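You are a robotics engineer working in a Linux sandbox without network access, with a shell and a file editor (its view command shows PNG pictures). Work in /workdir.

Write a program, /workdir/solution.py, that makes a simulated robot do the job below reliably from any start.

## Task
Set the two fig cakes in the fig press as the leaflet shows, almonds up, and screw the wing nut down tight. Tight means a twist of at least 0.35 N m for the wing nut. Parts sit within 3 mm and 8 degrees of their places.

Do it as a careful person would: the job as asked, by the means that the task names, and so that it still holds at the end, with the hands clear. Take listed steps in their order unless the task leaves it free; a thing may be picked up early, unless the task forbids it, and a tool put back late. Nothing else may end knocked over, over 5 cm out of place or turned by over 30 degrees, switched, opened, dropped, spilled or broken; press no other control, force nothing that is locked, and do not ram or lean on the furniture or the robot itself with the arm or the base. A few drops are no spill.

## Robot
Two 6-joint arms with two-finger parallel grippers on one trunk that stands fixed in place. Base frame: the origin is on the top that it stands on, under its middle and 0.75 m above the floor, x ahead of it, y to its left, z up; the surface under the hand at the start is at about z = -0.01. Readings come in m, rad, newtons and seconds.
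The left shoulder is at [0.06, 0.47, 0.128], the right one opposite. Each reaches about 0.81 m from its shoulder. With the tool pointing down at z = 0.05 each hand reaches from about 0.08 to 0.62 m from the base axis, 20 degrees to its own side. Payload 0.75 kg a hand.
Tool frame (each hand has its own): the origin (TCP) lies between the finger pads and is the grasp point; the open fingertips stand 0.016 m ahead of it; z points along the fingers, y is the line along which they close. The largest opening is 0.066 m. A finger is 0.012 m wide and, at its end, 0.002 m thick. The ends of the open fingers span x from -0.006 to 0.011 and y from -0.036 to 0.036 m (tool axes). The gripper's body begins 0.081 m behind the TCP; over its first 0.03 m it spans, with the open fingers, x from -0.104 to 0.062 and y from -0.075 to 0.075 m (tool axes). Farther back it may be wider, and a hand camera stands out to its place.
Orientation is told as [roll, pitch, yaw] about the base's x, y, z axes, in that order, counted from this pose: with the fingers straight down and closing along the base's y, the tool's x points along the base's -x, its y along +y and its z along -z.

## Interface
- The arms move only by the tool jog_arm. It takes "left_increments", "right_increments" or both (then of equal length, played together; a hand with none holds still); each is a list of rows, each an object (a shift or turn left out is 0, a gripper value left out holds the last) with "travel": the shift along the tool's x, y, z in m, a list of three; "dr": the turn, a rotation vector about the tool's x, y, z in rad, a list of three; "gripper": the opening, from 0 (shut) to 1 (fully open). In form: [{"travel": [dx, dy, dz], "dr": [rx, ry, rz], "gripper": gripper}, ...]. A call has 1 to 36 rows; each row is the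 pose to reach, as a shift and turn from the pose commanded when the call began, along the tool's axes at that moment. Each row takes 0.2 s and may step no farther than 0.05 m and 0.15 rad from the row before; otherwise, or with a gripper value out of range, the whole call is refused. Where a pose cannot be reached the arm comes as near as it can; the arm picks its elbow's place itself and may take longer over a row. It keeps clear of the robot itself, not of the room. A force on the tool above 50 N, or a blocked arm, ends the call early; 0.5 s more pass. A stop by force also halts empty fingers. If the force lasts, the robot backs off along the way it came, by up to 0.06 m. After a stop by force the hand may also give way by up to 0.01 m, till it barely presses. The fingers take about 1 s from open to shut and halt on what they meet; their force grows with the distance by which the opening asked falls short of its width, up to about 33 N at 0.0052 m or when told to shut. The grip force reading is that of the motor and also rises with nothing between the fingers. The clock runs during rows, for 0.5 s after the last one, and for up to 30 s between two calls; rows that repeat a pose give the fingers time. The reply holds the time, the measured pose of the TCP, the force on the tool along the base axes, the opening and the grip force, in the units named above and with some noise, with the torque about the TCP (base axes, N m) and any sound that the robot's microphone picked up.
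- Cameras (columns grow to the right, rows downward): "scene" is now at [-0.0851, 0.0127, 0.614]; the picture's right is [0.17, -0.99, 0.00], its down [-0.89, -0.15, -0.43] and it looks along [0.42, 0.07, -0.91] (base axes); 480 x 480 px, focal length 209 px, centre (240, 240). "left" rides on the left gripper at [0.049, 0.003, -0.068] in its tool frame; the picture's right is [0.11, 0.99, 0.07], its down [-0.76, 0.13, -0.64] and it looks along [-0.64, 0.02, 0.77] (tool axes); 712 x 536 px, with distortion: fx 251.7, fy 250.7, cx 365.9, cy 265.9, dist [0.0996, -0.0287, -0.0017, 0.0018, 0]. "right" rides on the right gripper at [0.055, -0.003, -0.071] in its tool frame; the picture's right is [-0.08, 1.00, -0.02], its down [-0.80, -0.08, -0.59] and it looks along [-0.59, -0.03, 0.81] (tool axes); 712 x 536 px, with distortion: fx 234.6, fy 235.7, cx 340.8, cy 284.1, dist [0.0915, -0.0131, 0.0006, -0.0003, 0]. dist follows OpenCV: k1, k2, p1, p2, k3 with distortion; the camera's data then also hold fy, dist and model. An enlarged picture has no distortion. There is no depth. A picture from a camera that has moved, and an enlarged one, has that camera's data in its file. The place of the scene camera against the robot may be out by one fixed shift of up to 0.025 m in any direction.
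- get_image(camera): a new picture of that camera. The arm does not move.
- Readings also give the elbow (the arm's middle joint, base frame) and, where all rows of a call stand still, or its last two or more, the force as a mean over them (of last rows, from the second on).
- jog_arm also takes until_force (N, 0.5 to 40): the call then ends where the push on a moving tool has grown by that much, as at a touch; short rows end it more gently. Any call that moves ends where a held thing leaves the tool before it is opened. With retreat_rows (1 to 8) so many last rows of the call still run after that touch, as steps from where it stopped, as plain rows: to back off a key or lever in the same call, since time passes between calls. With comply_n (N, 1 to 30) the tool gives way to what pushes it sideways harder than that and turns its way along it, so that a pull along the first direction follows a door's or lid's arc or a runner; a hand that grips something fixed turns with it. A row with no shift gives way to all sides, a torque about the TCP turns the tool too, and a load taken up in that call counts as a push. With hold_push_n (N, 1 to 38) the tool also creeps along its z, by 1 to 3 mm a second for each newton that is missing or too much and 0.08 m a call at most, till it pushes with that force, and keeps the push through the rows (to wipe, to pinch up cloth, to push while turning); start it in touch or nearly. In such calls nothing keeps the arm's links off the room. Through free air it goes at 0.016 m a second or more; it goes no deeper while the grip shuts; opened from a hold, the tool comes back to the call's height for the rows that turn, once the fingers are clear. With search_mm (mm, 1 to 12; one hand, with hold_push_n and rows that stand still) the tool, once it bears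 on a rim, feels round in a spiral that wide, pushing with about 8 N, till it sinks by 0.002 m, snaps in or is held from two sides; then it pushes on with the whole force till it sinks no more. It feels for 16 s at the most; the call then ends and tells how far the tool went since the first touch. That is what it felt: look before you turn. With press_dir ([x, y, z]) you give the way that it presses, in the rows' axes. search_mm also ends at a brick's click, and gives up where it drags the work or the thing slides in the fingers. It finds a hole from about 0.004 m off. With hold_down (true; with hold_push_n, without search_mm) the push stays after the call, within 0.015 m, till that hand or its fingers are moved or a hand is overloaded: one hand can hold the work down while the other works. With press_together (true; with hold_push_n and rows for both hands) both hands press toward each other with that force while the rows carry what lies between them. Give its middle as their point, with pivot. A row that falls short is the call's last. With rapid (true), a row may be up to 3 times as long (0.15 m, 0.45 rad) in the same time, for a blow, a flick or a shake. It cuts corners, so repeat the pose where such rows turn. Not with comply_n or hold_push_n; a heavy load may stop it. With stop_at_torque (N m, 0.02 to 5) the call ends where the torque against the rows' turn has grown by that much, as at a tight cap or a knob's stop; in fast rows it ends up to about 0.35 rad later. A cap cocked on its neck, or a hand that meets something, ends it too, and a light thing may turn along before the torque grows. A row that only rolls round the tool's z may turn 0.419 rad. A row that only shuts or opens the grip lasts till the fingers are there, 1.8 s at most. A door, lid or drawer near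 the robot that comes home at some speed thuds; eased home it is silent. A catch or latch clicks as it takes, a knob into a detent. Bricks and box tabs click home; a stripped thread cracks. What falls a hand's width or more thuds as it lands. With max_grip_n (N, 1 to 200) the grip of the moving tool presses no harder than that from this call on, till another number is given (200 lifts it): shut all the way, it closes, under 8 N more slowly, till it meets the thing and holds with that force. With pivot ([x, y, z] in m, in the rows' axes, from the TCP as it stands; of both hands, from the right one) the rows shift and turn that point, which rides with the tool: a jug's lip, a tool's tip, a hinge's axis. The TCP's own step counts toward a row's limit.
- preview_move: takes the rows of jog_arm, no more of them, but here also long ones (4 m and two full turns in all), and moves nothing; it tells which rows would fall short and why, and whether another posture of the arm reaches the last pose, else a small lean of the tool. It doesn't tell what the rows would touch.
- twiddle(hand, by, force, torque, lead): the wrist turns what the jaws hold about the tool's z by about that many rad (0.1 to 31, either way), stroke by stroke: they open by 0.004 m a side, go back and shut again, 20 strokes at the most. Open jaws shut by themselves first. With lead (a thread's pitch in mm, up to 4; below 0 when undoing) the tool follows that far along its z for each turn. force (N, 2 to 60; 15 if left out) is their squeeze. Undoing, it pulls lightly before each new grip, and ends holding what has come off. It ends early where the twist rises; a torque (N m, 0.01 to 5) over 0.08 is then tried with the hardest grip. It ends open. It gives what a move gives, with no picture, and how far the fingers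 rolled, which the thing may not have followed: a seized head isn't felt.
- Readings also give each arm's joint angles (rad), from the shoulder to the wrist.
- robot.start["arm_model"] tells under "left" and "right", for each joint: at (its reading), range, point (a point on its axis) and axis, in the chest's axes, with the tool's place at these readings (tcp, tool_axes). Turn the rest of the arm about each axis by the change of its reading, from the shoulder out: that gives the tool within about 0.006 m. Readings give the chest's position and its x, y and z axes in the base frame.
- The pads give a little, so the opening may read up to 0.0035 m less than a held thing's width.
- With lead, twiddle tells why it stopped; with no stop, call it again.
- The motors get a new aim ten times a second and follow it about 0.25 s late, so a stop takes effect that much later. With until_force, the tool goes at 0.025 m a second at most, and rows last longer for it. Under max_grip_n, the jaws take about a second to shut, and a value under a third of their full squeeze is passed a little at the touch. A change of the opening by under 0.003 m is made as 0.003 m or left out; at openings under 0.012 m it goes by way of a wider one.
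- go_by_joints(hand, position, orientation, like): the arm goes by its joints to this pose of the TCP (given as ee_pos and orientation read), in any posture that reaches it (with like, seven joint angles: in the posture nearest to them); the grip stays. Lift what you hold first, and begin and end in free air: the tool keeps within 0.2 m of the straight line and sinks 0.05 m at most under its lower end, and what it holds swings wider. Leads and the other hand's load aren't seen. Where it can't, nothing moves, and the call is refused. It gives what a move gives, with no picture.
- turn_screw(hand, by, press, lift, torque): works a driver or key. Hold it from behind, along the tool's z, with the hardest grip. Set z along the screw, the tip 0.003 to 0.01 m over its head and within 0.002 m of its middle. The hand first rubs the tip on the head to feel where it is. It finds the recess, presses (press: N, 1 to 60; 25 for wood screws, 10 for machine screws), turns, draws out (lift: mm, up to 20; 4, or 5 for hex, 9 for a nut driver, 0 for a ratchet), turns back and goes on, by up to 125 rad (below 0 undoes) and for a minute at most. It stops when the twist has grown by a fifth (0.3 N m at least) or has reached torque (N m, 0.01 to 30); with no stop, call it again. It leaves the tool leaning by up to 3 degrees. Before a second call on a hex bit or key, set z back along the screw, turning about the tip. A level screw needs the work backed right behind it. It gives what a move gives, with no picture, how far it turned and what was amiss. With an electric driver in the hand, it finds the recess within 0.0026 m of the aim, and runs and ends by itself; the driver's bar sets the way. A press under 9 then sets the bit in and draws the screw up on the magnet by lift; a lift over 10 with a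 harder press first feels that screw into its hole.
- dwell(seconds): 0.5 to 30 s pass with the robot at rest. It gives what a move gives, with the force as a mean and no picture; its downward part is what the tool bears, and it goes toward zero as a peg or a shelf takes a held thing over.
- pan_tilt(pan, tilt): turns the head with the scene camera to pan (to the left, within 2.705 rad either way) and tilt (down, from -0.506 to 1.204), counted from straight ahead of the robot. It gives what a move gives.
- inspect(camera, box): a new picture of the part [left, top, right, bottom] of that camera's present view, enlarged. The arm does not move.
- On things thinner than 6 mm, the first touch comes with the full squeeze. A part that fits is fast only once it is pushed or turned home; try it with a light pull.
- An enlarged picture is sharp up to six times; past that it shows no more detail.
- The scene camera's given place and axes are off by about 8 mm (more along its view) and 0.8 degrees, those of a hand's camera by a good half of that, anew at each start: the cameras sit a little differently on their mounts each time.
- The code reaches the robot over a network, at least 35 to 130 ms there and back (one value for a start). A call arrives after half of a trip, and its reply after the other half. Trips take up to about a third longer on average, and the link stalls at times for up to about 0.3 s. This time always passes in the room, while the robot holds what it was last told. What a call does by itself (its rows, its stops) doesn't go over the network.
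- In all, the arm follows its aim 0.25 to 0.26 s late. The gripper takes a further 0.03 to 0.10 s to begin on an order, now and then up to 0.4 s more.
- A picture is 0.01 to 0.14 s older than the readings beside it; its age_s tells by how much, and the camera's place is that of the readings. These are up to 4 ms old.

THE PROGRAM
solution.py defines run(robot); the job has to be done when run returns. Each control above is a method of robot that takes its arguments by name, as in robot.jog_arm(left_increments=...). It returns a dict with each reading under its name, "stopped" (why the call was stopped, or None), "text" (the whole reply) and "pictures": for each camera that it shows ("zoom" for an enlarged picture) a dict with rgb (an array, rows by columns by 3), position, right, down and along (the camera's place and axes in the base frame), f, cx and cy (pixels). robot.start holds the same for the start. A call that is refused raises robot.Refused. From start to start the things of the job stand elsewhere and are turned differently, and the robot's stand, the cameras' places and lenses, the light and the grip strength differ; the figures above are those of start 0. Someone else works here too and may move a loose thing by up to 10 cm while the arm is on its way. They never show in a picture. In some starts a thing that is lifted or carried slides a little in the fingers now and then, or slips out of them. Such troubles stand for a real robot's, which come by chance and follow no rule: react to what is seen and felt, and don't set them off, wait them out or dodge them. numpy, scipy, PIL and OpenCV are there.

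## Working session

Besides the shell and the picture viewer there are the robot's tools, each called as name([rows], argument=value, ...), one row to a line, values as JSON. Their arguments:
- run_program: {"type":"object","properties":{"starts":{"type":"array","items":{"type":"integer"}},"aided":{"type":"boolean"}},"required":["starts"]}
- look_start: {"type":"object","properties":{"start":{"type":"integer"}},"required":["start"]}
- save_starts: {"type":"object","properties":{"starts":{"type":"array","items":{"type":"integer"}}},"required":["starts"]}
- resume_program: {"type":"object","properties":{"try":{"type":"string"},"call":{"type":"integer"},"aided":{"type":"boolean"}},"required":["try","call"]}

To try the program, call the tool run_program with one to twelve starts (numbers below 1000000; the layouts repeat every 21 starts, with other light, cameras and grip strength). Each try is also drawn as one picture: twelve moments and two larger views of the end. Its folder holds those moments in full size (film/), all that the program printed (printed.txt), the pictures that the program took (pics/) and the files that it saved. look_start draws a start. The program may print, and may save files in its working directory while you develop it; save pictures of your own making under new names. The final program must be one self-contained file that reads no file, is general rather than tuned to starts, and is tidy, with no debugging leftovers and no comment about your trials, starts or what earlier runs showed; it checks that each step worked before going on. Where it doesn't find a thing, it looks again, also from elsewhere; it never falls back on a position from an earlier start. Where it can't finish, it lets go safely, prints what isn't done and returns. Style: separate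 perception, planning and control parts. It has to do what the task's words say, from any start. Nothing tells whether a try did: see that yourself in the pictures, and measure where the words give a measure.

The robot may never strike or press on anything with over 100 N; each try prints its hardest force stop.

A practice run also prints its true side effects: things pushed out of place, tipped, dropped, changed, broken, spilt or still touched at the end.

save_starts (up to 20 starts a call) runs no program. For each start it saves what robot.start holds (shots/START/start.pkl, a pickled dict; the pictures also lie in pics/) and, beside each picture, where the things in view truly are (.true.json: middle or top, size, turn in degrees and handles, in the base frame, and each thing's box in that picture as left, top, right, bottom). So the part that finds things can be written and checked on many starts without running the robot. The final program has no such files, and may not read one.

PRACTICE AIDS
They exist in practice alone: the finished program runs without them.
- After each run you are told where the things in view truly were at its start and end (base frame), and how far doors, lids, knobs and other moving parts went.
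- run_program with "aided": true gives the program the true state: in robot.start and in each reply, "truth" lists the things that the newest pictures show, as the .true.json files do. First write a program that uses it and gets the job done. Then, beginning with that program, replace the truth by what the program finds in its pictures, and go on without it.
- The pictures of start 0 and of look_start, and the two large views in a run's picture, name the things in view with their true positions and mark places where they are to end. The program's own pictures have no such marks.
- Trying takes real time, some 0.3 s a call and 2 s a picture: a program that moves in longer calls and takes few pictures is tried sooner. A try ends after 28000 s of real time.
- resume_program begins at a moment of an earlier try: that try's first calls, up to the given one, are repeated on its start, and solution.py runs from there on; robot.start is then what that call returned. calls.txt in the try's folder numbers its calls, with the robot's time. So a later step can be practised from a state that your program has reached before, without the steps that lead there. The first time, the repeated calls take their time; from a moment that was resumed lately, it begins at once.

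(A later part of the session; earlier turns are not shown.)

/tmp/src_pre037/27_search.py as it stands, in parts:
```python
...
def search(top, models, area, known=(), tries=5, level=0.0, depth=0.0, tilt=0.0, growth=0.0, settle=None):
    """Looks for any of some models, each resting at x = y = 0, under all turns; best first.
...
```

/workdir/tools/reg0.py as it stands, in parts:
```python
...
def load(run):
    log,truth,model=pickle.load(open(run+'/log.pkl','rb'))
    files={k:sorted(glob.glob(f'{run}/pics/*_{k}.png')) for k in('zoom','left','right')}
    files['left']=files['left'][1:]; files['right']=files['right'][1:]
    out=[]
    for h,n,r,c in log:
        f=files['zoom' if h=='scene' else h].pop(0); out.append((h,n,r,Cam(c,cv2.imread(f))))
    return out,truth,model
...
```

```bash
cd /workdir && cat src/27_search.py src/30_world.py
```

```text
# ======================================================================================
# Perception: searching the table for a thing
# ======================================================================================

def spread_edges(top, cells):
    """The top view's edges in each direction, widened by so many cells, less what is usual around them."""
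    disc = cv2.getStructuringElement(cv2.MORPH_ELLIPSE, (2 * int(cells / 2) + 1,) * 2)
    strength, direction = top.edges
    spread = np.empty((top.WAYS, *top.SHAPE), np.float32)
    for way in range(top.WAYS):
        wide = blur(cv2.dilate(strength * cv2.pow(np.cos(direction - way * np.pi / top.WAYS), 8), disc), 0.4 * cells)
        spread[way] = wide - 0.7 * cv2.blur(wide, (int(10 * cells),) * 2)
    return spread


def likely_places(top, poses, area, stride):
    """Slides a thing, in each of some poses, over an area; the best places, block by block."""
    eye, found = top.eye, []
    edges = spread_edges(top, stride / MM * (eye[2] - top.height) / (eye[2] - poses[0].position[2]))
    lines = [np.arange(low, high, stride) for low, high in np.transpose(area)]
    blocks = [np.array_split(line, len(line) // 64 + 1) for line in lines]
    for xs, ys, thing in itertools.product(*blocks, poses):
        centre = np.array([xs.mean(), ys.mean(), 0])
        points, tangents = thing.outline(eye - centre, 2.2 * stride / MM)
        gain = (eye[2] - top.height) / (eye[2] - points[:, 2:])
        rays = points + centre - eye
        flat = tangents - rays * tangents[:, 2:] / rays[:, 2:]
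        ways = np.round(np.arctan2(flat[:, 1], flat[:, 0]) * top.WAYS / np.pi).astype(int) % top.WAYS
        rows, columns = [
            np.clip((eye[i] + gain * (line + points[:, i, None] - eye[i]) - top.CORNER[i]) / MM + 0.5,
                    0, top.SHAPE[i] - 1).astype(int) for i, line in enumerate((xs, ys))]
        cells = ((ways[:, None] * top.SHAPE[0] + rows) * top.SHAPE[1])[:, :, None] + columns[:, None]
        scores = edges.take(cells).mean(axis=0)
        for _ in range(2):
            i, j = np.unravel_index(scores.argmax(), scores.shape)
            found.append((scores[i, j], thing, (xs[i], ys[j], 0)))
            scores[max(i - 8, 0):i + 9, max(j - 8, 0):j + 9] = -1
    for score, thing, place in sorted(found, key=lambda item: -item[0]):
        yield replace(thing, frame=shifted(thing.frame, place), quality=score)


def overlap(a, b):
    """Whether two things would have to stand in one another."""
    def holds(one, other):
        middle = one.inward(other.middle())
        return any(np.max(solid.planes[0] @ middle - solid.planes[1]) < 1 for solid in one.solids)

    return holds(a, b) or holds(b, a)


def in_line(thing, other, eye):
    """Whether an eye sees a thing mostly within the outline of another."""
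    beyond = eye + 1.3 * (thing.outline(eye, 4.0)[0] - eye)
    return other.hides(beyond, eye, 2.0).mean() > 0.55


def views_of(thing, views):
    points = np.vstack([thing.outline(views[0].eye, 10.0)[0], thing.middle()])
    return [view for view in views if view.project(points)[1].any()] or views[:1]


def search(top, models, area, known=(), tries=5, level=0.0, depth=0.0, tilt=0.0, growth=0.0, settle=None):
    """Looks for any of some models, each resting at x = y = 0, under all turns; best first.

    level, depth, tilt and growth tell how far a first guess may be out, beyond the search's own stride.
    settle, if given, moves a first guess along the line of sight onto what lies under it, or rejects it.
    """
    radius = models[0].radius()
    stride = max(1.5 * MM, 0.042 * radius + 0.6 * MM)
    poses = []
    for model in models:
        period = PERIODS[model.kind] if abs(model.frame[2, 2]) > 0.99 else 2 * np.pi
        yaws = np.linspace(0, period, int(period * radius / (1.7 * stride)) + 1, endpoint=False)
        poses += [model.at(frame) for frame in pose(rotation=about(2, yaws)) @ model.frame]
    guesses, visited = [], top.eye[None]
    for guess in likely_places(top, poses, area, stride):
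        if np.linalg.norm(visited - guess.middle(), axis=1).min() < radius / 2:
            continue
        visited = np.vstack([visited, guess.middle()])
        guess = settle(guess, top.eye) if settle else guess
        if guess and not any(overlap(guess, other) or other.hides(guess.corners(), top.eye).mean() > 0.6
                             for other in known):
            guesses.append(guess)
        if len(guesses) == tries:
            break
    doubt = freedom(level=0.7 * stride + level, tilt=tilt, yaw=stride / radius, growth=growth)
    found = [fit(guess, views_of(guess, top.views), np.vstack([doubt, along_sight(guess, top.frame, depth)]),
                 known, points=200, in_sight=0.6) for guess in guesses]
    return sorted(found, key=lambda thing: -thing.quality)


def search_print(view, model, points, white, area):
    """Looks for a printed thing that faces the robot, by how white a picture is at its white points."""
    whiteness = np.maximum(view.rgb @ (-0.25, -0.25, 1.0), 0)
    pattern, rng = unit(white - white.mean()), np.random.default_rng(0)
    strides = np.array([20 * MM, 20 * MM, 10 * DEG, 0.05])

    def likeness(guesses, image):
        frames = pose(np.insert(guesses[:, :2], 2, model.position[2], axis=1),
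                      about(2, guesses[:, 2]) * guesses[:, 3, None, None])
        pixels = np.clip(view.project(carry(frames, points * MM))[0] + 0.5, 0, view.size - 1).astype(int)
        shades = image[pixels[..., 1], pixels[..., 0]]
        return unit(shades - shades.mean(axis=1, keepdims=True)) @ pattern

    spans = zip([*area[0], -140 * DEG, 1.0], [*area[1], -39 * DEG, 1.01], strides)
    guesses = np.mgrid[[slice(*span) for span in spans]].reshape(4, -1).T
    for sigma, kept in ((2.5, 30), (1.5, 10), (1.0, 3), (0.7, 1), (0.7, 1)):
        image = blur(whiteness, sigma)
        scores = np.concatenate([likeness(some, image) for some in np.array_split(guesses, len(guesses) // 300)])
        best = guesses[np.argsort(-scores)[:kept]]
        guesses = np.resize(best, (1500, 4)) + rng.normal(size=(1500, 4)) * strides * sigma / 4
    x, y, yaw, scale = best[0]
    return replace(model, frame=pose((x, y, model.position[2]), about(2, yaw)), scale=scale, quality=scores.max())


# ======================================================================================
# Perception: what stands where
# ======================================================================================

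# Turns (axis, angle) that take a part from upright to the other ways in which it can lie, or lean.
RESTS = {"mould": [(0, 90)], "cake": [(0, 90), (0, 180)], "spring": [(0, 90)],
         "follower": [(0, 101), (1, 110), (0, 180)], "nut": [(0, 96), (0, 180)]}
LEANS = {"mould": [(0, 30)], "cake": [(0, 25), (0, 60)], "follower": [(0, 25), (1, 25), (1, 75)],
         "bar": [(1, 10), (1, 22)], "washer": [(0, 25)], "nut": [(1, 25), (0, 65)]}

# The order in which parts are looked for, and how high over the table they are kept (mm).
STORED_AT = {"bar": 0, "mould": 0, "cake": 10, "follower": 0, "nut": 8, "washer": 20, "spring": 8}
COUNTS = {"bar": 1, "mould": 2, "cake": 2, "follower": 2, "nut": 1, "washer": 1, "spring": 1}
BOARDS = {"fig board": ["cake"], "peg board": ["spring", "washer", "nut"]}
SCALES = (0.93, 0.98, 1.03, 1.08)


def rests(kind, leaning=False):
    turns = RESTS.get(kind, []) + LEANS.get(kind, []) * leaning
    return [np.eye(3)] + [about(axis, angle * DEG) for axis, angle in turns]


def on_its_side(rotation):
    return abs(rotation[2, 2]) < 0.5


def headings(thing):
    """A part on its side: as it seems to lie and as it may rest, under all turns about its middle."""
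    middle = thing.middle()
    own = carry(inverse(thing.frame), middle)
    return [thing.at(pose(middle, about(2, yaw * DEG) @ rotation) @ pose(-own))
            for rotation in (thing.frame[:3, :3], *filter(on_its_side, rests(thing.kind)))
            for yaw in range(0, 360, 20)]


def around(point, reach):
    return point[:2] - reach * SIDES[:, None]


def lies_over(thing, slab):
    return slab.solids[0].distance(slab.inward(thing.middle()) * LEVEL + UP) < 0


def toward_eye(thing, eye, rise):
    """A thing moved along the line of sight until it is so much higher."""
    sight = eye - thing.middle()
    return thing.at(shifted(thing.frame, sight * rise / sight[2]))


class Changes:
    """Where the scene camera's view differs from its first one, or showed a part in that."""

    def __init__(self, top, parts):
        self.eye, self.height, self.first = top.eye, top.height, top.rgb.copy()
        for part in parts:
            cv2.fillConvexPoly(self.first, cv2.convexHull(self._cells(part.corners())[:, ::-1].copy()), (0, 0, 255))
        self.update(top)

    def _cells(self, points):
        level = meet_level(pose(self.eye), points - self.eye, self.height)[:, :2]
        return np.clip((level - TopView.CORNER) / MM, 0, np.array(TopView.SHAPE) - 1).astype(np.int32)

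    def update(self, top):
        ratios = (np.log((now + np.float32(20)) / (first + np.float32(20)))
                  for now, first in zip(cv2.split(top.rgb), cv2.split(self.first)))
        self.changed = np.any([np.abs(blur(ratio, 1.5)) > 0.13 for ratio in ratios], axis=0)

    def allow(self, thing, screens):
        """Whether a thing can be where it is thought to be: there is a change, or the place is hidden."""
        points = (2 * thing.corners() + thing.middle()) / 3
        possible = self.changed[tuple(self._cells(points).T)]
        return np.any([possible, *(screen.hides(points, self.eye) for screen in screens)], axis=0).mean() > 0.55


class World:
    """All that is known of the things on the table."""

    AREA = np.array([(-0.08, -0.55), (0.64, 0.6)])
    BACK_AREA = np.array([(0.2, -0.6), (0.75, 0.7)])
    SEEN = 0.36
    MERITS = (0.75, 0.4, 0.0)

    def __init__(self, table):
        self.table, self.scale = table, 1.0
        self.fixed = list(ROBOT_BODY)
        self.boards = []
        self.loose = []
        self.press = []
        self.doubted = []
        self.lost_at = None
        self.changes = None
        self.failed_grips = []
        self.surveyed = np.array([thing.position[:2] for thing in self.fixed])

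    @property
    def things(self):
        return self.fixed + self.boards + self.loose + self.press

    @property
    def base(self):
        return self.press[0]

    def ground(self):
        """The outline of the part of the table over which the things of the job are, or were, spread."""
        corners = [thing.corners()[:, :2] for thing in self.boards + self.loose + self.press]
        return cv2.convexHull(np.vstack([self.surveyed, *corners]).astype(np.float32))[:, 0]

    def resting(self, kind, rotation=np.eye(3), level=0.0, scale=None):
        """A thing at x = y = 0 whose lowest point is so many of its mm over the table."""
        shapes = SHAPES if rotation[2, 2] > 0.5 else LYING_SHAPES
        thing = Thing(kind, shapes[kind], pose(rotation=rotation), scale or self.scale)
        lift = self.table + level * thing.scale * MM - thing.corners()[:, 2].min()
        return thing.at(raised(thing.frame, lift))

    def _of_unknown_size(self, kind, top, area):
        models = [self.resting(kind, scale=scale) for scale in SCALES]
        return search(top, models, area, self.things, growth=0.02)

    def find_bystanders(self, whole_view):
        """Finds the leaflet and the crock, which only have to be kept clear of."""
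        leaflet = search_print(whole_view, self.resting("leaflet"), *leaflet_print(), self.BACK_AREA)
        crock = self._of_unknown_size("crock", TopView([whole_view], 0.3), self.BACK_AREA)[0]
        self.fixed += [thing for thing, least in ((leaflet, 0.5), (crock, 0.3)) if thing.quality > least]

    def find_base(self, top):
        base = self._of_unknown_size("base", top, self.AREA)[0]
        if base.quality > self.SEEN:
            self.press, self.scale = [base], base.scale

    def survey(self, top):
        """Takes in the first look over the table, at which the parts should still be laid out."""
        for kind in STORED_AT:
            self._admit(top, self._laid_out(top, kind, self.AREA), COUNTS[kind])
        for kind, carries in BOARDS.items():
            parts = [thing for thing in self.loose if thing.kind in carries]
            area = around(np.median([thing.position for thing in parts], axis=0), 0.07) if parts else self.AREA
            board = max(self._of_unknown_size(kind, top, area),
                        key=lambda slab: slab.quality + 0.15 * sum(lies_over(part, slab) for part in parts))
            for part in parts:
                if not lies_over(part, board):
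                    self.loose.remove(part)
                elif part.kind == "spring":
                    toward = pose(rotation=about(2, np.pi * (board.inward(part.position)[0] < 0)))
                    board = replace(board, solids=board.solids + PEGS, frame=board.frame @ toward)
            self.boards.append(board)
        self.surveyed = self.ground()
        self.find_strays(top)
        if not self.missing():
            self.changes = Changes(top, self.loose)

    def press_has_moved(self, top):
        """Whether the press, which an arm may hide, is clearly seen at another place; that is then taken in."""
        press = self._assembly()
        here = self._seen_again(top, press, ())
        found = here if here.quality > 0.45 else self._followed(top, press)
        has_moved = (found.quality > max(0.3, here.quality + 0.1)
                     and np.linalg.norm(found.position - press.position) > 12 * MM)
        if has_moved:
            self.move_press(found)
        return has_moved

    def keep_what_stands(self, top):
        """Follows the press and the boards, and forgets the parts that are no longer seen where they were."""
        press = self._followed(top, self._assembly())
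        if press.quality < 0.3:
            raise Trouble("the press is not seen")
        self.move_press(press)
        if self.changes:
            self.changes.update(top)
        for board in self.boards:
            if self._seen_again(top, board, self.things).quality < 0.6 * board.quality:
                board.frame = self._followed(top, board).frame
        self.loose = [thing for thing in self.loose if self._seen_again(top, thing, self.things).quality > 0.33]

    def find_strays(self, top, held=(), least_merit=0.0):
        """Searches for the missing parts, however they may lie, and most closely where they were lost."""
        areas = [self.AREA] if self.lost_at is None else [self.AREA, around(self.lost_at, 0.09)]
        for kind in sorted(set(self.missing(held)), key=list(STORED_AT).index):
            models = [self.resting(kind, rotation) for rotation in rests(kind, leaning=True)]
            found = [thing for model, area in itertools.product(models, areas)
                     for thing in search(top, [model], area, self.things, tries=max(12 // len(models), 3),
                                         level=1.5 * MM, depth=4 * MM, tilt=4 * DEG, settle=self._settled)]
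            found += [thing for board in self.boards if kind in BOARDS[board.kind]
                      for thing in self._laid_out(top, kind, around(board.position, 0.1))]
            found += self._on_bar(top, kind)
            merits = {thing: self._merit(thing, top.eye) for thing in found}
            found = sorted((thing for thing in found if merits[thing] > least_merit), key=merits.get, reverse=True)
            self._admit(top, found, self.missing(held).count(kind))

    def missing(self, held=()):
        """The kinds of the parts whose place is not known, one entry for each part."""
        known = [thing.kind for thing in (*self.things, *held)]
        return [kind for kind, count in COUNTS.items() for _ in range(count - known.count(kind))]

    def buried(self, thing):
        """Whether a part would have to be sunk into the table, a board or the base."""
        return thing.corners()[:, 2].min() < self.table - 7 * MM or any(
            slab.solids[0].distance(slab.inward(thing.middle())) < -2 for slab in (self.base, *self.boards))

    def pick_up(self, thing):
        """Takes note that a part is in a hand, which ends the search for it."""
        self.loose.remove(thing)
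        self.lost_at = None

    def doubt(self, thing):
        """Forgets a part that a closer look did not bear out."""
        self.loose.remove(thing)
        self.doubted.append(thing)

    def _trust(self, thing):
        """The quality of a find, less something for each time that one like it was doubted."""
        return thing.quality - 0.16 * sum(
            other.kind == thing.kind and np.linalg.norm(other.middle() - thing.middle()) < 12 * MM
            and abs(tilt_of(other.frame) - tilt_of(thing.frame)) < 0.5 for other in self.doubted)

    @staticmethod
    def _seen_again(top, thing, others):
        doubt = np.vstack([freedom(level=1.5 * MM, yaw=1 * DEG), along_sight(thing, top.frame, 2 * MM)])
        return fit(thing, views_of(thing, top.views), doubt, others, points=250)

    def _followed(self, top, thing):
        """A thing that is alike end for end, where it is seen now: at its known place or nearby."""
        nearby = search(top, [thing.at(pose(thing.position * UP))], around(thing.position, 0.13), tries=1)
        found = max(self._seen_again(top, thing, ()), *nearby, key=lambda option: option.quality)
        spin = wrap(yaw_of(found.frame) - yaw_of(thing.frame), np.pi)
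        level = toward_eye(found, top.eye, (thing.position - found.position)[2])
        return found.at(pose(level.position, about(2, spin) @ thing.frame[:3, :3]))

    def _assembly(self):
        """The base and all that is on it, but for the nut's wings, as one thing."""
        solids = []
        for thing in self.press:
            x, _, z = self.base.inward(thing.middle()) - thing.inward(thing.middle())
            solids += [solid.moved(x, z) for solid in thing.solids[:1 if thing.kind == "nut" else None]]
        return replace(self.base, solids=solids)

    def _settled(self, thing, eye):
        """A thing that seems to lie on the table, moved toward the eye onto any slab that it lies on;
        None where nothing can have come to lie."""
        slabs = [self.base] + self.boards
        lifted = [toward_eye(thing, eye, slab.solids[0].corners[:, 2].max() * slab.scale * MM) for slab in slabs]
        thing = next((option for option, slab in zip(lifted, slabs) if lies_over(option, slab)), thing)
        return thing if self.changes is None or self.changes.allow(thing, self.fixed + self.press) else None

    def _laid_out(self, top, kind, area):
        model = self.resting(kind, level=STORED_AT[kind])
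        return search(top, [model], area, self.fixed + self.loose + self.press, depth=4 * MM)

    def _on_bar(self, top, kind):
        """Finds of a part that stands on the bar, once that is in the press."""
        model = self.resting(kind, level=BAR_TOP)
        return [thing for bar in self.press if bar.kind == "bar"
                for thing in search(top, [model], around(bar.position, 0.1), self.things, tries=3, depth=3 * MM,
                                    settle=lambda guess, _: guess if lies_over(guess, bar) else None)]

    def _merit(self, thing, eye):
        """How much visible outline speaks for a find; less so, the farther it is from the known things
        and from where it was lost."""
        outline = thing.outline(eye, 2.0)[0]
        seen = ~np.any([other.hides(outline, eye, 2.0) for other in self.things], axis=0)
        away = min(cv2.pointPolygonTest(self.ground(), thing.middle()[:2].tolist(), True), 0)
        rolled = 0 if self.lost_at is None else np.linalg.norm((thing.middle() - self.lost_at)[:2])
        return (self._trust(thing) - 0.2) * np.sqrt(seen.sum() * seen.mean()) / (1 + (away / 0.1) ** 2 + rolled / 0.1)

    def _admit(self, top, found, count):
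        """Takes the first so many finds that can be real for loose parts."""
        enough, least = len(self.loose) + count, self.SEEN - 0.08 * bool(self.changes)
        for thing in found:
            sunk = max(self.table - thing.corners()[:, 2].min(), 0)
            thing = toward_eye(thing, top.eye, sunk)
            if (len(self.loose) < enough and self._trust(thing) > least and sunk < 12 * MM
                    and not any(overlap(thing, other) or in_line(thing, other, top.eye) for other in self.loose)):
                self.loose.append(thing)

    def move_press(self, base):
        """Takes in a new pose of the base, which carries all that is on it."""
        step = base.frame @ inverse(self.base.frame)
        for thing in self.press:
            thing.frame = step @ thing.frame
```

```bash
cd /workdir && cat src/50_control.py src/55_cameras.py; cat exp/debug.py; cat exp/drop.py exp/drop2.py
```

```text
# ======================================================================================
# Control: one arm
# ======================================================================================

class Arm:
    """Moves one arm to true poses, making up for its errors, its sag and its friction.

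    Each joint is aimed past its wanted angle by its sag and, in the way that it moves, its
    friction. What error the readings still show is trimmed out: in height by the whole arm,
    sideways by the wrist alone, whose joints stick least.
    """

    MOST_ROWS = 36
    STIFFNESS = np.array([43, 265, 227, 10, 37, 10])  # N m per rad

    def __init__(self, robot, hand):
        self.robot, self.hand = robot, hand
        self.told = self.kin = Kinematics(robot.start["arm_model"][hand], robot.start["chest position"])
        self.load, self.held_width, self.mishaps = None, 0.0, 0
        self.parked = False
        self.last_heights = 0.0, 0.0
        self._read(robot.start)
        self._start_afresh()

    def _read(self, reply):
        self.reply = reply
        rotation = Rotation.from_euler("xyz", self.reading("orientation")).as_matrix() @ TOOL_DOWN
        self.angles = self.told.solve(pose(self.reading("ee_pos"), rotation))

    def _start_afresh(self):
        """Takes it that the robot holds the arm where it stands, as it does after a stop."""
        self.wanted = self.angles
        self.way, self.wrist_trim, self.height_trim, self.push = np.zeros(6), np.zeros(6), 0.0, 0.0
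        self.aim = self._aim_for(self.angles)

    def reading(self, name):
        return np.array(self.reply[f"{self.hand}_{name}"])

    @property
    def tool(self):
        return self.kin.tool(self.angles)

    @property
    def goal(self):
        """The true pose that the tool was last sent to."""
        return self.kin.tool(self.wanted)

    @property
    def width(self):
        return float(self.reading("grip_width"))

    def hold(self, load):
        """Takes note of a thing in the fingers, given in the tool's frame."""
        self.load, self.held_width, self.mishaps = load, self.width, 0

    def grasp(self):
        return Grasp(inverse(self.load.frame), self.width)

    def _check_load(self):
        if self.load and self.width < 0.5 * self.held_width:
            lost, self.load = self.load, None
            raise Trouble(f"the {lost.kind} slipped out of the {self.hand} hand")

    def riders(self):
        """The hand and its load, in the tool's frame."""
        return [Thing("hand", hand_shape(self.width), pose())] + [self.load] * (self.load is not None)

    def points(self):
        """Points all over the hand and its load, in the tool's frame."""
        return np.vstack([hand_points(self.width)] + [
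            load.outward(skin(load.solids, 12) / MM) for load in self.riders()[1:]])

    def _aim_for(self, wanted):
        self.way = np.clip(self.way + (wanted - self.wanted) / 0.002, -1, 1)
        self.wanted = wanted
        tool = self.told.tool(wanted)
        lever = np.linalg.norm((tool[:3, 3] - 0.15 * tool[:3, 2] - self.told.shoulder)[:2])
        sag = np.array([0, -38 * lever, -10, 0, 0, 0]) * 1e-3
        friction = np.array([2, 26 * lever, 5, 0.5, 1.5, 1.5]) * 1e-3
        trimmed = self.told.solve(raised(tool, self.height_trim))
        trimmed = wanted if np.isnan(trimmed).any() else trimmed
        sinks = (tool[2, 3] - self.told.tool(wanted + 1e-4 * np.eye(6))[:, 2, 3]) / 1e-4
        return trimmed + sag + self.way * friction + self.wrist_trim + self.push * sinks / self.STIFFNESS

    def _call(self, control, **arguments):
        try:
            self._read(getattr(self.robot, control)(**arguments))
        except self.robot.Refused as refusal:
            raise Trouble(f"the {self.hand} arm refused: {refusal}") from refusal

    def _jog(self, rows, **options):
        self._call("jog_arm", **{f"{self.hand}_increments": rows}, **options)

    def play(self, path, push=None, **options):
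        """Runs through joint angles, one to a row; tells why the call was stopped, if it was.

        From the first rows on, and until another is given, the tool bears down with the force `push`.
        """
        begin, self.parked, aims = inverse(self.told.tool(self.aim)), False, []
        for wanted in path:
            self.push += 0 if push is None else np.clip(push - self.push, -7, 7)
            aims.append(self._aim_for(wanted))
        self._jog([{"travel": step[:3, 3].tolist(), "dr": turn_vector(step[:3, :3]).tolist()}
                   for step in begin @ self.told.tool(np.array(aims))], **options)
        self.aim = aims[-1]
        stopped = "a pose was out of reach" if "out of reach" in self.reply["text"] else self.reply["stopped"]
        if stopped:
            self._start_afresh()
        self._check_load()
        return stopped

    def jump(self, target):
        """Goes through free air by the robot's own planner; after that the aim is known exactly."""
        self._start_afresh()
        self.aim = self._aim_for(self.kin.solve(target))
        told = self.told.tool(self.aim)
        orientation = Rotation.from_matrix(told[:3, :3] @ TOOL_DOWN).as_euler("xyz")
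        self._call("go_by_joints", hand=self.hand, position=told[:3, 3].tolist(),
                   orientation=orientation.tolist())

    def follow(self, path, pace=0.03):
        """Goes along a list of joint angles, easing in and out; pace is the longest row."""
        self.last_heights = self.goal[2, 3], self.tool[2, 3]
        path = np.vstack([self.wanted, path])
        tools = self.kin.tool(path)
        steps = inverse(tools[:-1]) @ tools[1:]
        effort = np.maximum(np.linalg.norm(steps[:, :3, 3], axis=1) / pace,
                            np.linalg.norm(turn_vector(steps[:, :3, :3]), axis=1) / 0.11)
        along = np.concatenate([[0], np.cumsum(effort + 1e-9)])
        calls = int(along[-1] // (self.MOST_ROWS - 4)) + 1
        for begin, end in itertools.pairwise(np.linspace(0, along[-1], calls + 1)):
            count = int(np.ceil(end - begin + min(2, end - begin)))
            speed = np.minimum(np.minimum(np.arange(count), np.arange(count)[::-1]) + 1, 3)
            marks = begin + (end - begin) * np.cumsum(speed) / speed.sum()
            stopped = self.play(np.stack([np.interp(marks, along, column) for column in path.T], axis=1))
            if stopped or np.linalg.norm(self.miss()) > 25 * MM:
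                self.give_way()
                if np.linalg.norm(self.miss()) > 20 * MM:
                    self._start_afresh()
                raise Trouble(f"the {self.hand} arm was stopped: {stopped or 'it fell short'}")

    def swing(self, target):
        """Turns all joints evenly until the tool is at a pose."""
        self.follow(np.linspace(self.wanted, self.kin.solve(target), 13)[1:], pace=0.035)

    def slide(self, target, pace=0.012):
        """Goes straight to a pose."""
        step = inverse(self.goal) @ target
        shares = np.linspace(0, 1, 13)[1:, None]
        turns = Rotation.from_rotvec(shares * turn_vector(step[:3, :3])).as_matrix()
        path = self.kin.solve(self.goal @ pose(shares * step[:3, 3], turns))
        if self.kin.spare(path).min() < 0:
            raise Trouble(f"the {self.hand} arm does not reach")
        self.follow(path, pace)

    def miss(self):
        return self.goal[:3, 3] - self.tool[:3, 3]

    def held_up(self):
        """Whether something keeps the tool from sinking; friction alone shows as a smaller force."""
        lag = -self.miss()[2]
        return lag > 7 * MM or (lag > 2 * MM and self.reading("force")[2] > 8)

    def trim(self, sideways=0.7, upward=0.7):
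        """Takes a share of the present miss into the aim of the moves to come.

        A tool that has run ahead in height, and only waits for its goal, needs no trim.
        """
        sent, gone = self.goal[2, 3] - self.last_heights[0], self.tool[2, 3] - self.last_heights[1]
        if abs(gone) < 0.5 * MM and self.miss()[2] * sent < 0:
            upward = 0.0
        swings = (self.kin.tool(self.angles + 1e-4 * np.eye(6)[3:5])[:, :3, 3] - self.tool[:3, 3]) / 1e-4
        change = np.linalg.solve(np.vstack([swings, UP]).T, self.miss() * (sideways, sideways, upward))
        self.wrist_trim[3:5] = np.clip(self.wrist_trim[3:5] + change[:2], -0.03, 0.03)
        self.height_trim = np.clip(self.height_trim + change[2], -15 * MM, 15 * MM)

    def approach(self, target, free, within=0.5 * MM):
        """Comes down to a pose in ever shorter steps, trimming after each.

        Above the height `free` over the pose nothing can be in the way; below, it feels for that.
        """
        gap = max(self.goal[2, 3] - target[2, 3], free + 10 * MM)
        self.slide(raised(target, gap))
        for _ in range(60):
            guarded = gap <= free + 1e-6
            aligned = np.linalg.norm(self.miss()[:2]) < within
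            if not guarded:
                gap = max(free, gap - np.clip((gap - free) / 2, 4 * MM, 25 * MM))
            else:
                gap = max(0, gap - (4 * MM if aligned or gap > 7 * MM else 1 * MM))
            self.slide(raised(target, gap))
            if guarded and self.held_up():
                raise Trouble(f"something is in the way of the {self.hand} hand")
            self.trim()
            if gap == 0:
                return

    def press_down(self, target, gentle=0.0):
        """Sinks toward a pose until it is there or is held up; tells how high over it the tool is."""
        start = self.goal[2, 3] - target[2, 3]
        gap = start
        while gap > 0:
            gap = max(0, gap - (2 * MM if start - gap < gentle else 4 * MM))
            self.slide(raised(target, gap))
            if self.held_up():
                break
            self.trim(sideways=0.4, upward=0.3 * (self.reading("force")[2] < 5))
        return self.tool[2, 3] - target[2, 3]

    def rise(self, height):
        """Goes straight up, in short steps at first."""
        start = self.goal
        for gap in (*[gap for gap in np.array([3, 7, 13, 22, 35, 50]) * MM if gap < height], height):
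            self.slide(raised(start, gap))
            self.trim(sideways=0.5, upward=0.3)

    def settle(self, target):
        """Makes a small move, and trims until the tool stands there."""
        for _ in range(4):
            self.slide(target)
            if np.linalg.norm(self.miss() * (1, 1, 0.5)) < 0.6 * MM:
                break
            self.trim(upward=0.5)

    def twist(self, angle, advance=0.0, **options):
        """Turns the tool about its z, while it advances along it; tells whether it was stopped."""
        shares = np.linspace(0, 1, int(abs(angle) / 0.125) + 2)[1:]
        steps = pose(np.outer(shares, advance * UP), about(2, shares * angle))
        return bool(self.play(self.kin.solve(self.goal @ steps), **options))

    def give_way(self):
        """Stops straining: the place where the arm stands becomes its goal."""
        rows = int(np.abs(self.angles - self.wanted).sum() / 0.05) + 1
        self.play(np.linspace(self.wanted, self.angles, rows + 1)[1:self.MOST_ROWS])

    def push_down(self, force):
        """Bears down with a force from now on, and with none sideways."""
        if self.play([self.wanted] * 4, push=force):
            raise Trouble(f"the {self.hand} arm was stopped")

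    def rest(self, seconds=0.5):
        self._call("dwell", seconds=seconds)
        self._check_load()

    def open_to(self, width):
        self._jog([{"gripper": float(np.clip(width / OPENING, 0, 1))}] * 2)
        self.load = None

    def grip(self, force):
        self._jog([{"gripper": 0.0}] * 4, max_grip_n=force)


# ======================================================================================
# Control: taking pictures
# ======================================================================================

class Cameras:
    """Takes pictures and, once there is a calibration, gives them their cameras' true poses."""

    TILE = 100

    def __init__(self, robot):
        self.robot = robot
        self.calibration = None
        self.lenses = {}

    def picture(self, camera):
        self.lenses[camera] = self.robot.get_image(camera=camera)["pictures"][camera]
        return View(self.lenses[camera])

    def _enlarged(self, camera, box):
        return View(self.robot.inspect(camera=camera, box=[int(edge) for edge in box])["pictures"]["zoom"])

    def _by_scene(self, view):
        view.frame = self.calibration.scene_camera if self.calibration else view.told
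        return view

    def scene(self):
        return self._by_scene(self.picture("scene"))

    def scene_around(self, point):
        """An enlarged picture of the scene camera, a third of its view wide, with a point in the middle."""
        whole = self._by_scene(View(self.lenses["scene"]))
        half = whole.size / 6
        middle = np.clip(whole.project(point)[0], half, whole.size - half).round()
        return self._by_scene(self._enlarged("scene", [*middle - half, *middle + half]))

    def scene_tiles(self, area):
        """Enlarged pictures of the scene camera that together cover an area of the table."""
        whole = self._by_scene(View(self.lenses["scene"]))
        pixels = whole.project(np.array(list(itertools.product(*np.transpose(area), (-0.01, 0.04)))))[0]
        low, high = np.maximum(pixels.min(axis=0), 0), np.minimum(pixels.max(axis=0), whole.size)
        starts = [np.linspace(a, b - self.TILE, int((b - a - 6) // (self.TILE - 6)) + 1)
                  for a, b in zip(low, high)]
        corners = np.clip(list(itertools.product(*starts)), 0, whole.size - self.TILE).astype(int)
        ground = whole.project(np.mgrid[(*(slice(a, b, 30j) for a, b in np.transpose(area)),
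                                         slice(-0.01, 0.04, 2j))].reshape(3, -1).T)[0]
        return [self._by_scene(self._enlarged("scene", [*corner, *corner + self.TILE])) for corner in corners
                if np.all((ground > corner) & (ground < corner + self.TILE), axis=1).any()]

    def on_hand(self, hand):
        """A hand's camera, in the tool's frame."""
        return View(self.lenses[hand], self.calibration.mount(hand))

    def _by_hand(self, hand, box):
        view = self._enlarged(hand, box)
        view.frame = self.calibration.hand_camera(hand, self.calibration.angles_at(hand, view))
        return view

    def hand_tiles(self, arm):
        """Enlarged pictures that together cover what an arm's camera sees."""
        arm.rest()
        size = self.on_hand(arm.hand).size
        return [self._by_hand(arm.hand, [*size * corner, *size * np.add(corner, 0.36)])
                for corner in itertools.product((0, 0.32, 0.64), repeat=2)]

    def close_up(self, arm, points, border):
        """An enlarged picture, by an arm's camera, of some points and a border around them."""
        arm.rest()
        camera = self.on_hand(arm.hand)
        around = border * np.vstack([camera.frame[:3, :2].T, -camera.frame[:3, :2].T])
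        pixels = camera.project((carry(inverse(arm.tool), points)[:, None] + around).reshape(-1, 3))[0]
        low, high = np.clip([pixels.min(axis=0), pixels.max(axis=0)], 0, camera.size)
        half = camera.size * max(np.max((high - low) / camera.size), 1 / 6) / 2
        middle = np.clip((low + high) / 2, half, camera.size - half)
        return self._by_hand(arm.hand, [*middle - half, *middle + half])




# ---- development harness ----
import pickle, time, sys, traceback, functools
np.set_printoptions(precision=1, suppress=True, linewidth=200)
DBG = dict(n=0, calls=0, depth=0, fits=[], t0=time.time())
def log(*a): print('%4d' % DBG['calls'], ' ' * DBG['depth'], *a, flush=True)
def dpose(a, b):
    return 'd=%s r=%s' % ((b.middle() - a.middle()) / MM, turn_vector(b.frame[:3, :3] @ a.frame[:3, :3].T) / DEG)
def ddraw(v, t, others):
    im = (255 * (v.rgb[..., ::-1] / 255.) ** 0.8).astype(np.uint8).copy()
    p, _ = t.outline(v.eye, max(1.0, t.radius() / MM / 25)); px, s = v.project(p)
    for o in list(others) + v.riders: s &= ~o.hides(p, v.eye)
    for u in px[s]: cv2.circle(im, tuple(int(x) for x in np.round(u * 16)), 18, (0, 255, 0), -1, cv2.LINE_AA, 4)
    return im
def lean_view(v):
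    w = copy.copy(v); w.__dict__.pop('slopes', None); w.rgb = cv2.imencode('.jpg', v.rgb, [1, 95])[1]; return w
def state(arm, tag):
    log(tag, 'tool', arm.tool[:3, 3] / MM, 'miss', arm.miss() / MM, 'q6 %.0f' % (arm.angles[5] / DEG), 'lag %.1f' % ((arm.aim - arm.angles)[5] / DEG), 'F', arm.reading('force'), 'T', arm.reading('wrist_torque').round(2).tolist(), 'w %.1f' % (arm.width / MM))
def nut_truth(robot, hand):
    r = robot.get_image(camera=hand); T = r['truth']
    T = T if isinstance(T, list) else sum((v if isinstance(v, list) else v.get('things', []) for v in T.values() if isinstance(v, (list, dict))), [])
    log('TRUTH', [(t['name'][-4:], t['centre'], t['yaw'], t['tilt'], t['foot_top_z']) for t in T if t['name'] in ('wing nut', 'press base', 'brass washer')])
def install():
    G = globals(); fit0 = fit
    def fit1(thing, views, freedom, others=(), **k):
        out = fit0(thing, views, freedom, others, **k)
        if views[0].size[0] > 500 and thing.kind != 'fingers' and not k:
            DBG['n'] += 1
            log('fit#%d %s q=%.2f %s' % (DBG['n'], thing.kind, out.quality, dpose(thing, out)))
            cv2.imwrite('f%03d.jpg' % DBG['n'], np.hstack([cv2.resize(ddraw(v, out, [o for o in others if o is not thing]), (712, 536)) for v in views]))
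            DBG['fits'].append((DBG['n'], copy.copy(thing), [lean_view(v) for v in views], freedom, [copy.copy(o) for o in others if o is not thing], copy.copy(out)))
        return out
    G['fit'] = fit1
    def wrap_(cls, name, before=None, after=None):
        if not hasattr(cls, name): return
        f = getattr(cls, name)
        def g(self, *a, **k):
            if before: log(name, before(self, *a, **k))
            DBG['depth'] += 1
            try: r = f(self, *a, **k)
            finally: DBG['depth'] -= 1
            if after: log(name, '->', after(self, r))
            return r
        setattr(cls, name, g)
    TR = []
    def trace(self, r):
        s = ' '.join('%.0f:%.1f/%.1f/%.0f' % t for t in TR); TR.clear(); return '%s | %s F=%s' % ('' if r is None else np.round(r / MM, 1), s, self.reading('force'))
    s0 = Arm.slide
    def s1(self, *a, **k):
        s0(self, *a, **k); m = self.miss() / MM; TR.append((self.goal[2, 3] / MM, np.hypot(*m[:2]), -m[2], self.reading('force')[2]))
    Arm.slide = s1
    for n in ('approach', 'press_down', 'rise', 'wiggle'): wrap_(Arm, n, None, trace)
    wrap_(Calibration, 'polish', None, lambda s, r: '%s %s %s' % ([len(s.matches[i][0]) if i in s.matches else 0 for i in range(len(s.shots))], *[s._arm_errors(h)[:6] / DEG for h in HANDS]))
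    wrap_(Arm, 'twist', None, lambda a, r: 'z %.1f miss %s q6 %.0f Fz %.0f Tz %.2f w %.1f' % (a.tool[2, 3] / MM, a.miss() / MM, a.angles[5] / DEG, a.reading('force')[2], a.reading('wrist_torque')[2], a.width / MM))
    wrap_(Arm, 'grip', None, lambda s, r: 'w=%.1f f=%s' % (s.width / MM, s.reading('finger_force')))
    wrap_(Planner, 'next_move', None, lambda s, m: '%s cost %.1f lean %.0f w %.1f to %s' % (m.hand, m.cost, np.degrees(np.arccos(-m.grasp.frame[2, 2])) * np.sign(m.grasp.frame[2, 0]), m.grasp.width / MM, m.seat.frame[:3, 3] / MM))
    wrap_(Job, 'fill', lambda s, p: '======== %s %s  t=%.0f cpu=%.0f' % (p.kind, p.x, time.time() - DBG['t0'], time.process_time()) + checkpoint(s, '%d' % DBG['calls']))
    wrap_(Job, 'finish', lambda s: checkpoint(s, '%d' % DBG['calls']), lambda s, r: 'nut at %s over washer %.1f' % (s.world.base.inward(s.world.press[-1].position), (s.world.press[-1].position - s.world.press[-2].middle())[2] / MM))
    wrap_(Job, 'recover', lambda s: checkpoint(s, '%d' % DBG['calls']))
    p0 = World._seen_again
    def p1(top, thing, others):
        r = p0(top, thing, others)
        if thing.kind == 'base' and len(top.views) == 1: log('watch q=%.2f %s' % (r.quality, dpose(thing, r)))
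        return r
    World._seen_again = staticmethod(p1)
    wrap_(Job, 'press_yaw', None, lambda s, r: '%.1f' % (r / DEG))
    wrap_(Job, 'tighten', None, lambda s, r: r)
    wrap_(Arm, 'push_down', lambda a, f: 'Tz %.2f Fz %.0f' % (a.reading('wrist_torque')[2], a.reading('force')[2]), lambda a, r: 'Tz %.2f Fz %.0f miss %s' % (a.reading('wrist_torque')[2], a.reading('force')[2], a.miss() / MM))
    h0 = Seat.holds
    def h1(s, t):
        e = inverse(s.frame) @ t.frame; r = h0(s, t)
        log('holds', t.kind, r, (t.middle() - t.at(s.frame).middle()) / MM, 'tilt %.1f spin %.1f' % (tilt_of(e) / DEG, wrap(yaw_of(e), np.pi) / DEG)); return r
    Seat.holds = h1
    def t1(s, *a): Exception.__init__(s, *a); log('TROUBLE', *a, ' '.join('%.0f:%.1f/%.1f/%.0f' % t for t in TR[-12:])); TR.clear()
    Trouble.__init__ = t1
    wrap_(Job, 'see_load', None, lambda s, r: [(a.load.middle() / MM, a.load.frame[:3, 2] / DEG, 'w', a.width / MM) for a in s.arms.values() if a.load])
    wrap_(Job, 'aim_at_seat', None, lambda s, r: r.frame[:3, 3] / MM)
    for n in ('prepare', 'recover'):
        wrap_(Job, n, None, lambda s, r: 'scale %.3f table %.1f ' % (s.world.scale, s.world.table / MM) + ', '.join('%s %s t%.0f q%.2f' % (t.kind, np.round(t.middle() / MM).astype(int), tilt_of(t.frame) / DEG, t.quality) for t in (s.world.things[3:] if DBG["calls"] < 135 else s.world.loose[::-1] + s.world.press[:1])))
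def checkpoint(job, name, extra=None):
    j = copy.copy(job); j.arms = {h: copy.copy(a) for h, a in job.arms.items()}; j.cameras = copy.copy(job.cameras); j.cameras.robot = None
    for a in j.arms.values(): a.robot = None
    c = j.cameras.calibration = copy.copy(job.cameras.calibration); c.shots = c.matches = c.reference = None
    c.top = View(dict(job.cameras.lenses['scene'], rgb=np.zeros((2, 2, 3))), c.top.frame)
    import io
    class P(pickle.Pickler):
        def persistent_id(self, o): return o.__name__ if isinstance(o, type) and globals().get(o.__name__) is o else None
    with open('ck_%s.pkl' % name, 'wb') as f: P(f).dump((j, [e for e in extra or () if not isinstance(e, Arm)], DBG['calls']))
    return ''
def ddump(o, name):
    class P(pickle.Pickler):
        def persistent_id(self, o): return o.__name__ if isinstance(o, type) and globals().get(o.__name__) is o else None
    with open(name, 'wb') as f: P(f).dump(o)
def dload(name):
    class U(pickle.Unpickler):
        def persistent_load(self, n): return globals()[n]
    return U(open(name, 'rb')).load()
def restore(robot, name):
    job, extra, DBG['calls'] = dload(name); job.cameras.robot = robot
    for a in job.arms.values(): a.robot = robot
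    return job, extra
class Spy:
    def __init__(self, robot): self.r = robot; self.start = robot.start; self.Refused = robot.Refused; self.scene = []
    def __getattr__(self, n):
        def f(**k):
            DBG['calls'] += 1; r = getattr(self.r, n)(**k)
            if k.get('camera') == 'scene':
                for p in r['pictures'].values(): self.scene.append((DBG['calls'], dict(p, rgb=cv2.imencode('.jpg', np.ascontiguousarray(p['rgb'], dtype=np.uint8), [1, 96])[1])))
            odd = {key: v for key, v in r.items() if v and ('sound' in key or 'heard' in key or key == 'stopped' or 'short' in key)}
            odd.update({'text': l for l in r['text'].split('\n') if n != 'get_image' and n != 'inspect' and not l.startswith(('left', 'right', 'chest', 'head', 'clock', 'stopped'))})
            if odd: log('!!', n, odd)
            return r
        return f
Job.SETBACKS = 10
def main(robot): run_plain(robot)
run_plain = run
def run(robot):
    out = sys.stdout; sys.stdout = open('out.txt', 'w'); install(); spy = Spy(robot); pickle.dump({k: v for k, v in robot.start.items() if k != 'pictures'}, open('start.pkl', 'wb'))
    try: main(spy)
    except Exception: traceback.print_exc(file=sys.stdout)
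    finally:
        log('end t=%.0f cpu=%.0f' % (time.time() - DBG['t0'], time.process_time())); ddump((DBG['fits'], spy.scene), 'fits.pkl'); sys.stdout = out
        print(''.join(l[:160].rstrip() + '\n' for l in open('out.txt').readlines()[-3:]))

def main(robot):
    rng = np.random.default_rng(int(abs(robot.start['left_force'][0] * 1e4 + robot.start['pictures']['scene']['f'] * 1e3)))
    todo = ['spring'] + list(rng.choice(['mould', 'cake', 'follower', 'bar', 'washer', 'nut'], 1)); log('DROPS', todo)
    f0 = Arm.follow
    def follow(a, path, pace=0.03):
        if a.load and a.load.kind in todo and len(path) > 30 and np.linalg.norm((a.kin.tool(path[-1]) - a.goal)[:2, 3]) > 0.06:
            todo.remove(a.load.kind); k = int(rng.uniform(0.15, 1) * len(path)); kind = a.load.kind
            f0(a, path[:k], pace); log('DROP', kind, 'at', a.tool[:3, 3] / MM)
            a._jog([{"gripper": min(1.0, (a.width + 4 * MM) / OPENING)}] * 3); a._jog([{"gripper": 0.0}] * 4); a._call('dwell', seconds=3)
            for cam in ('scene', a.hand):
                T = robot.get_image(camera=cam)['truth']
                T = T if isinstance(T, list) else sum((v if isinstance(v, list) else v.get('things', []) for v in T.values() if isinstance(v, (list, dict))), [])
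                log('TRUTH', [(t['centre'], t['yaw'], t['tilt']) for t in T if kind in t['name']])
            a._check_load()
        else: f0(a, path, pace)
    Arm.follow = follow; Job.SETBACKS = 16
    run_plain(robot)

def main(robot):
    rng = np.random.default_rng(int(abs(robot.start['left_force'][0] * 1e4 + robot.start['pictures']['scene']['f'] * 1e3)))
    todo = list(rng.choice(['mould', 'cake', 'follower', 'bar', 'washer', 'nut', 'spring'], 2, replace=False, p=[.2, .12, .12, .06, .1, .22, .18])); log('DROPS', todo)
    f0 = Arm.follow; axial = set()
    def follow(a, path, pace=0.03):
        if a.load and a.load.kind in todo and len(path) > 30 and np.linalg.norm((a.kin.tool(path[-1]) - a.goal)[:2, 3]) > 0.06:
            todo.remove(a.load.kind); k = int(rng.uniform(0.15, 1) * len(path)); kind = a.load.kind
            f0(a, path[:k], pace); log('DROP', kind, 'at', a.tool[:3, 3] / MM)
            if kind in ('mould', 'cake', 'nut', 'spring') and rng.random() < 0.6: axial.add(kind)
            a._jog([{"gripper": min(1.0, (a.width + 4 * MM) / OPENING)}] * 3); a._jog([{"gripper": 0.0}] * 4); a._call('dwell', seconds=3)
            for cam in ('scene', a.hand):
                T = robot.get_image(camera=cam)['truth']
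                T = T if isinstance(T, list) else sum((v if isinstance(v, list) else v.get('things', []) for v in T.values() if isinstance(v, (list, dict))), [])
                log('TRUTH', [(t['centre'], t['yaw'], t['tilt']) for t in T if kind in t['name']])
            a._check_load()
        else: f0(a, path, pace)
    t0 = Planner._table
    def table(s, seat, grasps):
        r = t0(s, seat, grasps)
        if s.thing.kind in axial and seat.frame is s.thing.frame and on_its_side(s.thing.frame):
            r[[abs(g.frame[2, 1]) < 0.5 for g in grasps]] += 50
        return r
    k0 = Job.take
    def take(s, arm, thing, grasp):
        if abs(grasp.frame[2, 1]) > 0.5: log('AXIAL', thing.kind)
        axial.discard(thing.kind); k0(s, arm, thing, grasp)
    Arm.follow = follow; Job.SETBACKS = 16; Planner._table = table; Job.take = take
    run_plain(robot)
```

```bash
cd /workdir && python3 - <<'E'
import glob,json,re,numpy as np
fs=sorted(glob.glob('runs/040_start320/pics/*_zoom.json'),key=lambda f:int(re.search(r'/(\d+)_',f.split('pics')[1]).group(1)))
d=json.load(open(fs[0])); print(d)
P=np.array([0.294,-0.154,0.002])
n=0
for f in fs:
    d=json.load(open(f))
    e=np.array(d['position']); a=np.array(d['along'])
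    r=P-e
    if e[2]<0.4 and np.dot(r,a)/np.linalg.norm(r)>0.95:
        print(f,np.round(e,3)); n+=1
        if n>14: break
E
awk '$2>680 && $2<800' runs/040_start320/calls.txt | tr '\n' ';' | cut -c1-3000
```

```text
{'position': [-0.0913, 0.0032, 0.6091], 'right': [0.0458, -0.999, 0.0], 'down': [-0.9311, -0.0427, -0.3624], 'along': [0.362, 0.0166, -0.932], 'f': 1000.5, 'cx': 1099.2, 'cy': 624.0, 'age_s': 0.042}
runs/040_start320/pics/264_zoom.json [0.185 0.013 0.193]
runs/040_start320/pics/379_zoom.json [0.164 0.006 0.183]
runs/040_start320/pics/382_zoom.json [0.115 0.006 0.186]
runs/040_start320/pics/410_zoom.json [0.166 0.006 0.186]
runs/040_start320/pics/569_zoom.json [ 0.272 -0.279  0.121]
runs/040_start320/pics/620_zoom.json [ 0.283 -0.273  0.137]
runs/040_start320/pics/648_zoom.json [ 0.202 -0.189  0.199]
runs/040_start320/pics/676_zoom.json [ 0.286 -0.275  0.135]
runs/040_start320/pics/703_zoom.json [ 0.202 -0.19   0.197]
runs/040_start320/pics/731_zoom.json [ 0.202 -0.252  0.189]
runs/040_start320/pics/734_zoom.json [ 0.277 -0.276  0.189]
runs/040_start320/pics/759_zoom.json [ 0.285 -0.276  0.133]
runs/040_start320/pics/814_zoom.json [ 0.201 -0.192  0.198]
runs/040_start320/pics/867_zoom.json [0.176 0.028 0.209]
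runs/040_start320/pics/1060_zoom.json [ 0.254 -0.02   0.18 ]
638 682.5 s jog_arm;639 683.3 s go_by_joints;640 683.4 s inspect;641 683.4 s inspect;642 683.5 s inspect;643 683.5 s inspect;644 683.5 s inspect;645 683.6 s inspect;646 683.6 s inspect;647 683.7 s inspect;648 683.8 s inspect;649 683.8 s inspect;650 683.9 s inspect;651 683.9 s inspect;652 684.0 s inspect;653 684.0 s inspect;654 684.1 s inspect;655 693.5 s jog_arm;656 693.7 s inspect;657 697.6 s jog_arm;658 698.6 s dwell;659 698.7 s inspect;660 700.2 s jog_arm;661 701.3 s dwell;662 701.4 s inspect;663 702.9 s dwell;664 703.0 s inspect;665 706.8 s jog_arm;666 707.6 s go_by_joints;667 707.6 s inspect;668 707.7 s inspect;669 707.7 s inspect;670 707.8 s inspect;671 707.8 s inspect;672 707.9 s inspect;673 707.9 s inspect;674 708.0 s inspect;675 708.0 s inspect;676 708.1 s inspect;677 708.2 s inspect;678 708.2 s inspect;679 708.3 s inspect;680 708.3 s inspect;681 708.4 s inspect;682 716.9 s jog_arm;683 717.1 s inspect;684 720.7 s jog_arm;685 721.7 s dwell;686 721.7 s inspect;687 723.3 s jog_arm;688 724.4 s dwell;689 724.4 s inspect;690 725.8 s dwell;691 726.0 s inspect;692 729.6 s jog_arm;693 730.4 s go_by_joints;694 730.4 s inspect;695 730.5 s inspect;696 730.5 s inspect;697 730.6 s inspect;698 730.6 s inspect;699 730.7 s inspect;700 730.8 s inspect;701 730.8 s inspect;702 730.8 s inspect;703 730.9 s inspect;704 731.0 s inspect;705 731.0 s inspect;706 731.1 s inspect;707 731.1 s inspect;708 731.2 s inspect;709 739.8 s jog_arm;710 740.0 s inspect;711 744.0 s jog_arm;712 745.0 s dwell;713 745.0 s inspect;714 746.6 s jog_arm;715 747.7 s dwell;716 747.7 s inspect;717 750.2 s dwell;718 750.4 s inspect;719 754.9 s jog_arm;720 755.6 s go_by_joints;721 755.8 s inspect;722 755.8 s inspect;723 755.9 s inspect;724 755.9 s inspect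;725 756.0 s inspect;726 756.0 s inspect;727 756.1 s inspect;728 756.1 s inspect;729 756.2 s inspect;730 756.2 s inspect;731 756.3 s inspect;732 756.4 s inspect;733 756.4 s inspect;734 756.5 s inspect;735 756.5 s inspect;736 765.8 s jog_arm;737 765.9 s inspect;738 770.5 s jog_arm;739 771.5 s dwell;740 771.5 s inspect;741 772.9 s jog_arm;742 774.0 s dwell;743 774.0 s inspect;744 776.4 s dwell;745 776.5 s inspect;746 781.1 s jog_arm;747 781.9 s go_by_joints;748 781.9 s inspect;749 782.0 s inspect;750 782.0 s inspect;751 782.1 s inspect;752 782.1 s inspect;753 782.2 s inspect;754 782.2 s inspect;755 782.3 s inspect;756 782.3 s inspect;757 782.4 s inspect;758 782.5 s inspect;759 782.5 s inspect;760 782.5 s inspect;761 782.6 s inspect;762 782.6 s inspect;763 791.5 s jog_arm;764 791.6 s inspect;765 795.5 s jog_arm;766 796.6 s dwell;767 796.6 s inspect;768 798.2 s jog_arm;769 799.3 s dwell;770 799.3 s inspect;
```

```bash
cd /workdir && python3 - <<'E'
import cv2,numpy as np,glob,os
ims=[]
for n in (568,569,620,648):
    f=f'runs/040_start320/pics/{n}_zoom.png'
    if os.path.exists(f): ims.append(cv2.resize(cv2.imread(f),(600,450)))
    else: ims.append(np.zeros((450,600,3),np.uint8))
cv2.imwrite('pics/bar320.png',np.vstack([np.hstack(ims[:2]),np.hstack(ims[2:])]))
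E
awk '$1>560 && $1<641' runs/040_start320/calls.txt | tr '\n' ';'
```

```text
561 605.6 s inspect;562 605.7 s inspect;563 605.7 s inspect;564 605.8 s inspect;565 605.8 s inspect;566 605.9 s inspect;567 606.0 s inspect;568 606.0 s inspect;569 606.0 s inspect;570 606.1 s inspect;571 606.2 s inspect;572 606.2 s inspect;573 606.3 s inspect;574 616.3 s jog_arm;575 616.5 s inspect;576 620.4 s jog_arm;577 621.5 s dwell;578 621.5 s inspect;579 623.1 s jog_arm;580 624.1 s dwell;581 624.2 s inspect;582 626.6 s dwell;583 626.8 s inspect;584 631.2 s jog_arm;585 632.0 s go_by_joints;586 632.0 s inspect;587 632.1 s inspect;588 632.1 s inspect;589 632.2 s inspect;590 632.2 s inspect;591 632.3 s inspect;592 632.3 s inspect;593 632.4 s inspect;594 632.4 s inspect;595 632.5 s inspect;596 632.5 s inspect;597 632.6 s inspect;598 632.6 s inspect;599 632.7 s inspect;600 632.8 s inspect;601 642.6 s jog_arm;602 642.8 s inspect;603 646.7 s jog_arm;604 647.8 s dwell;605 647.8 s inspect;606 649.4 s jog_arm;607 650.5 s dwell;608 650.5 s inspect;609 652.1 s dwell;610 652.2 s inspect;611 656.1 s jog_arm;612 656.8 s go_by_joints;613 656.9 s inspect;614 656.9 s inspect;615 657.0 s inspect;616 657.0 s inspect;617 657.1 s inspect;618 657.1 s inspect;619 657.2 s inspect;620 657.2 s inspect;621 657.3 s inspect;622 657.3 s inspect;623 657.4 s inspect;624 657.5 s inspect;625 657.5 s inspect;626 657.5 s inspect;627 657.6 s inspect;628 667.5 s jog_arm;629 667.7 s inspect;630 671.6 s jog_arm;631 672.7 s dwell;632 672.7 s inspect;633 674.3 s jog_arm;634 675.3 s dwell;635 675.4 s inspect;636 677.9 s dwell;637 678.1 s inspect;638 682.5 s jog_arm;639 683.3 s go_by_joints;640 683.4 s inspect;
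```

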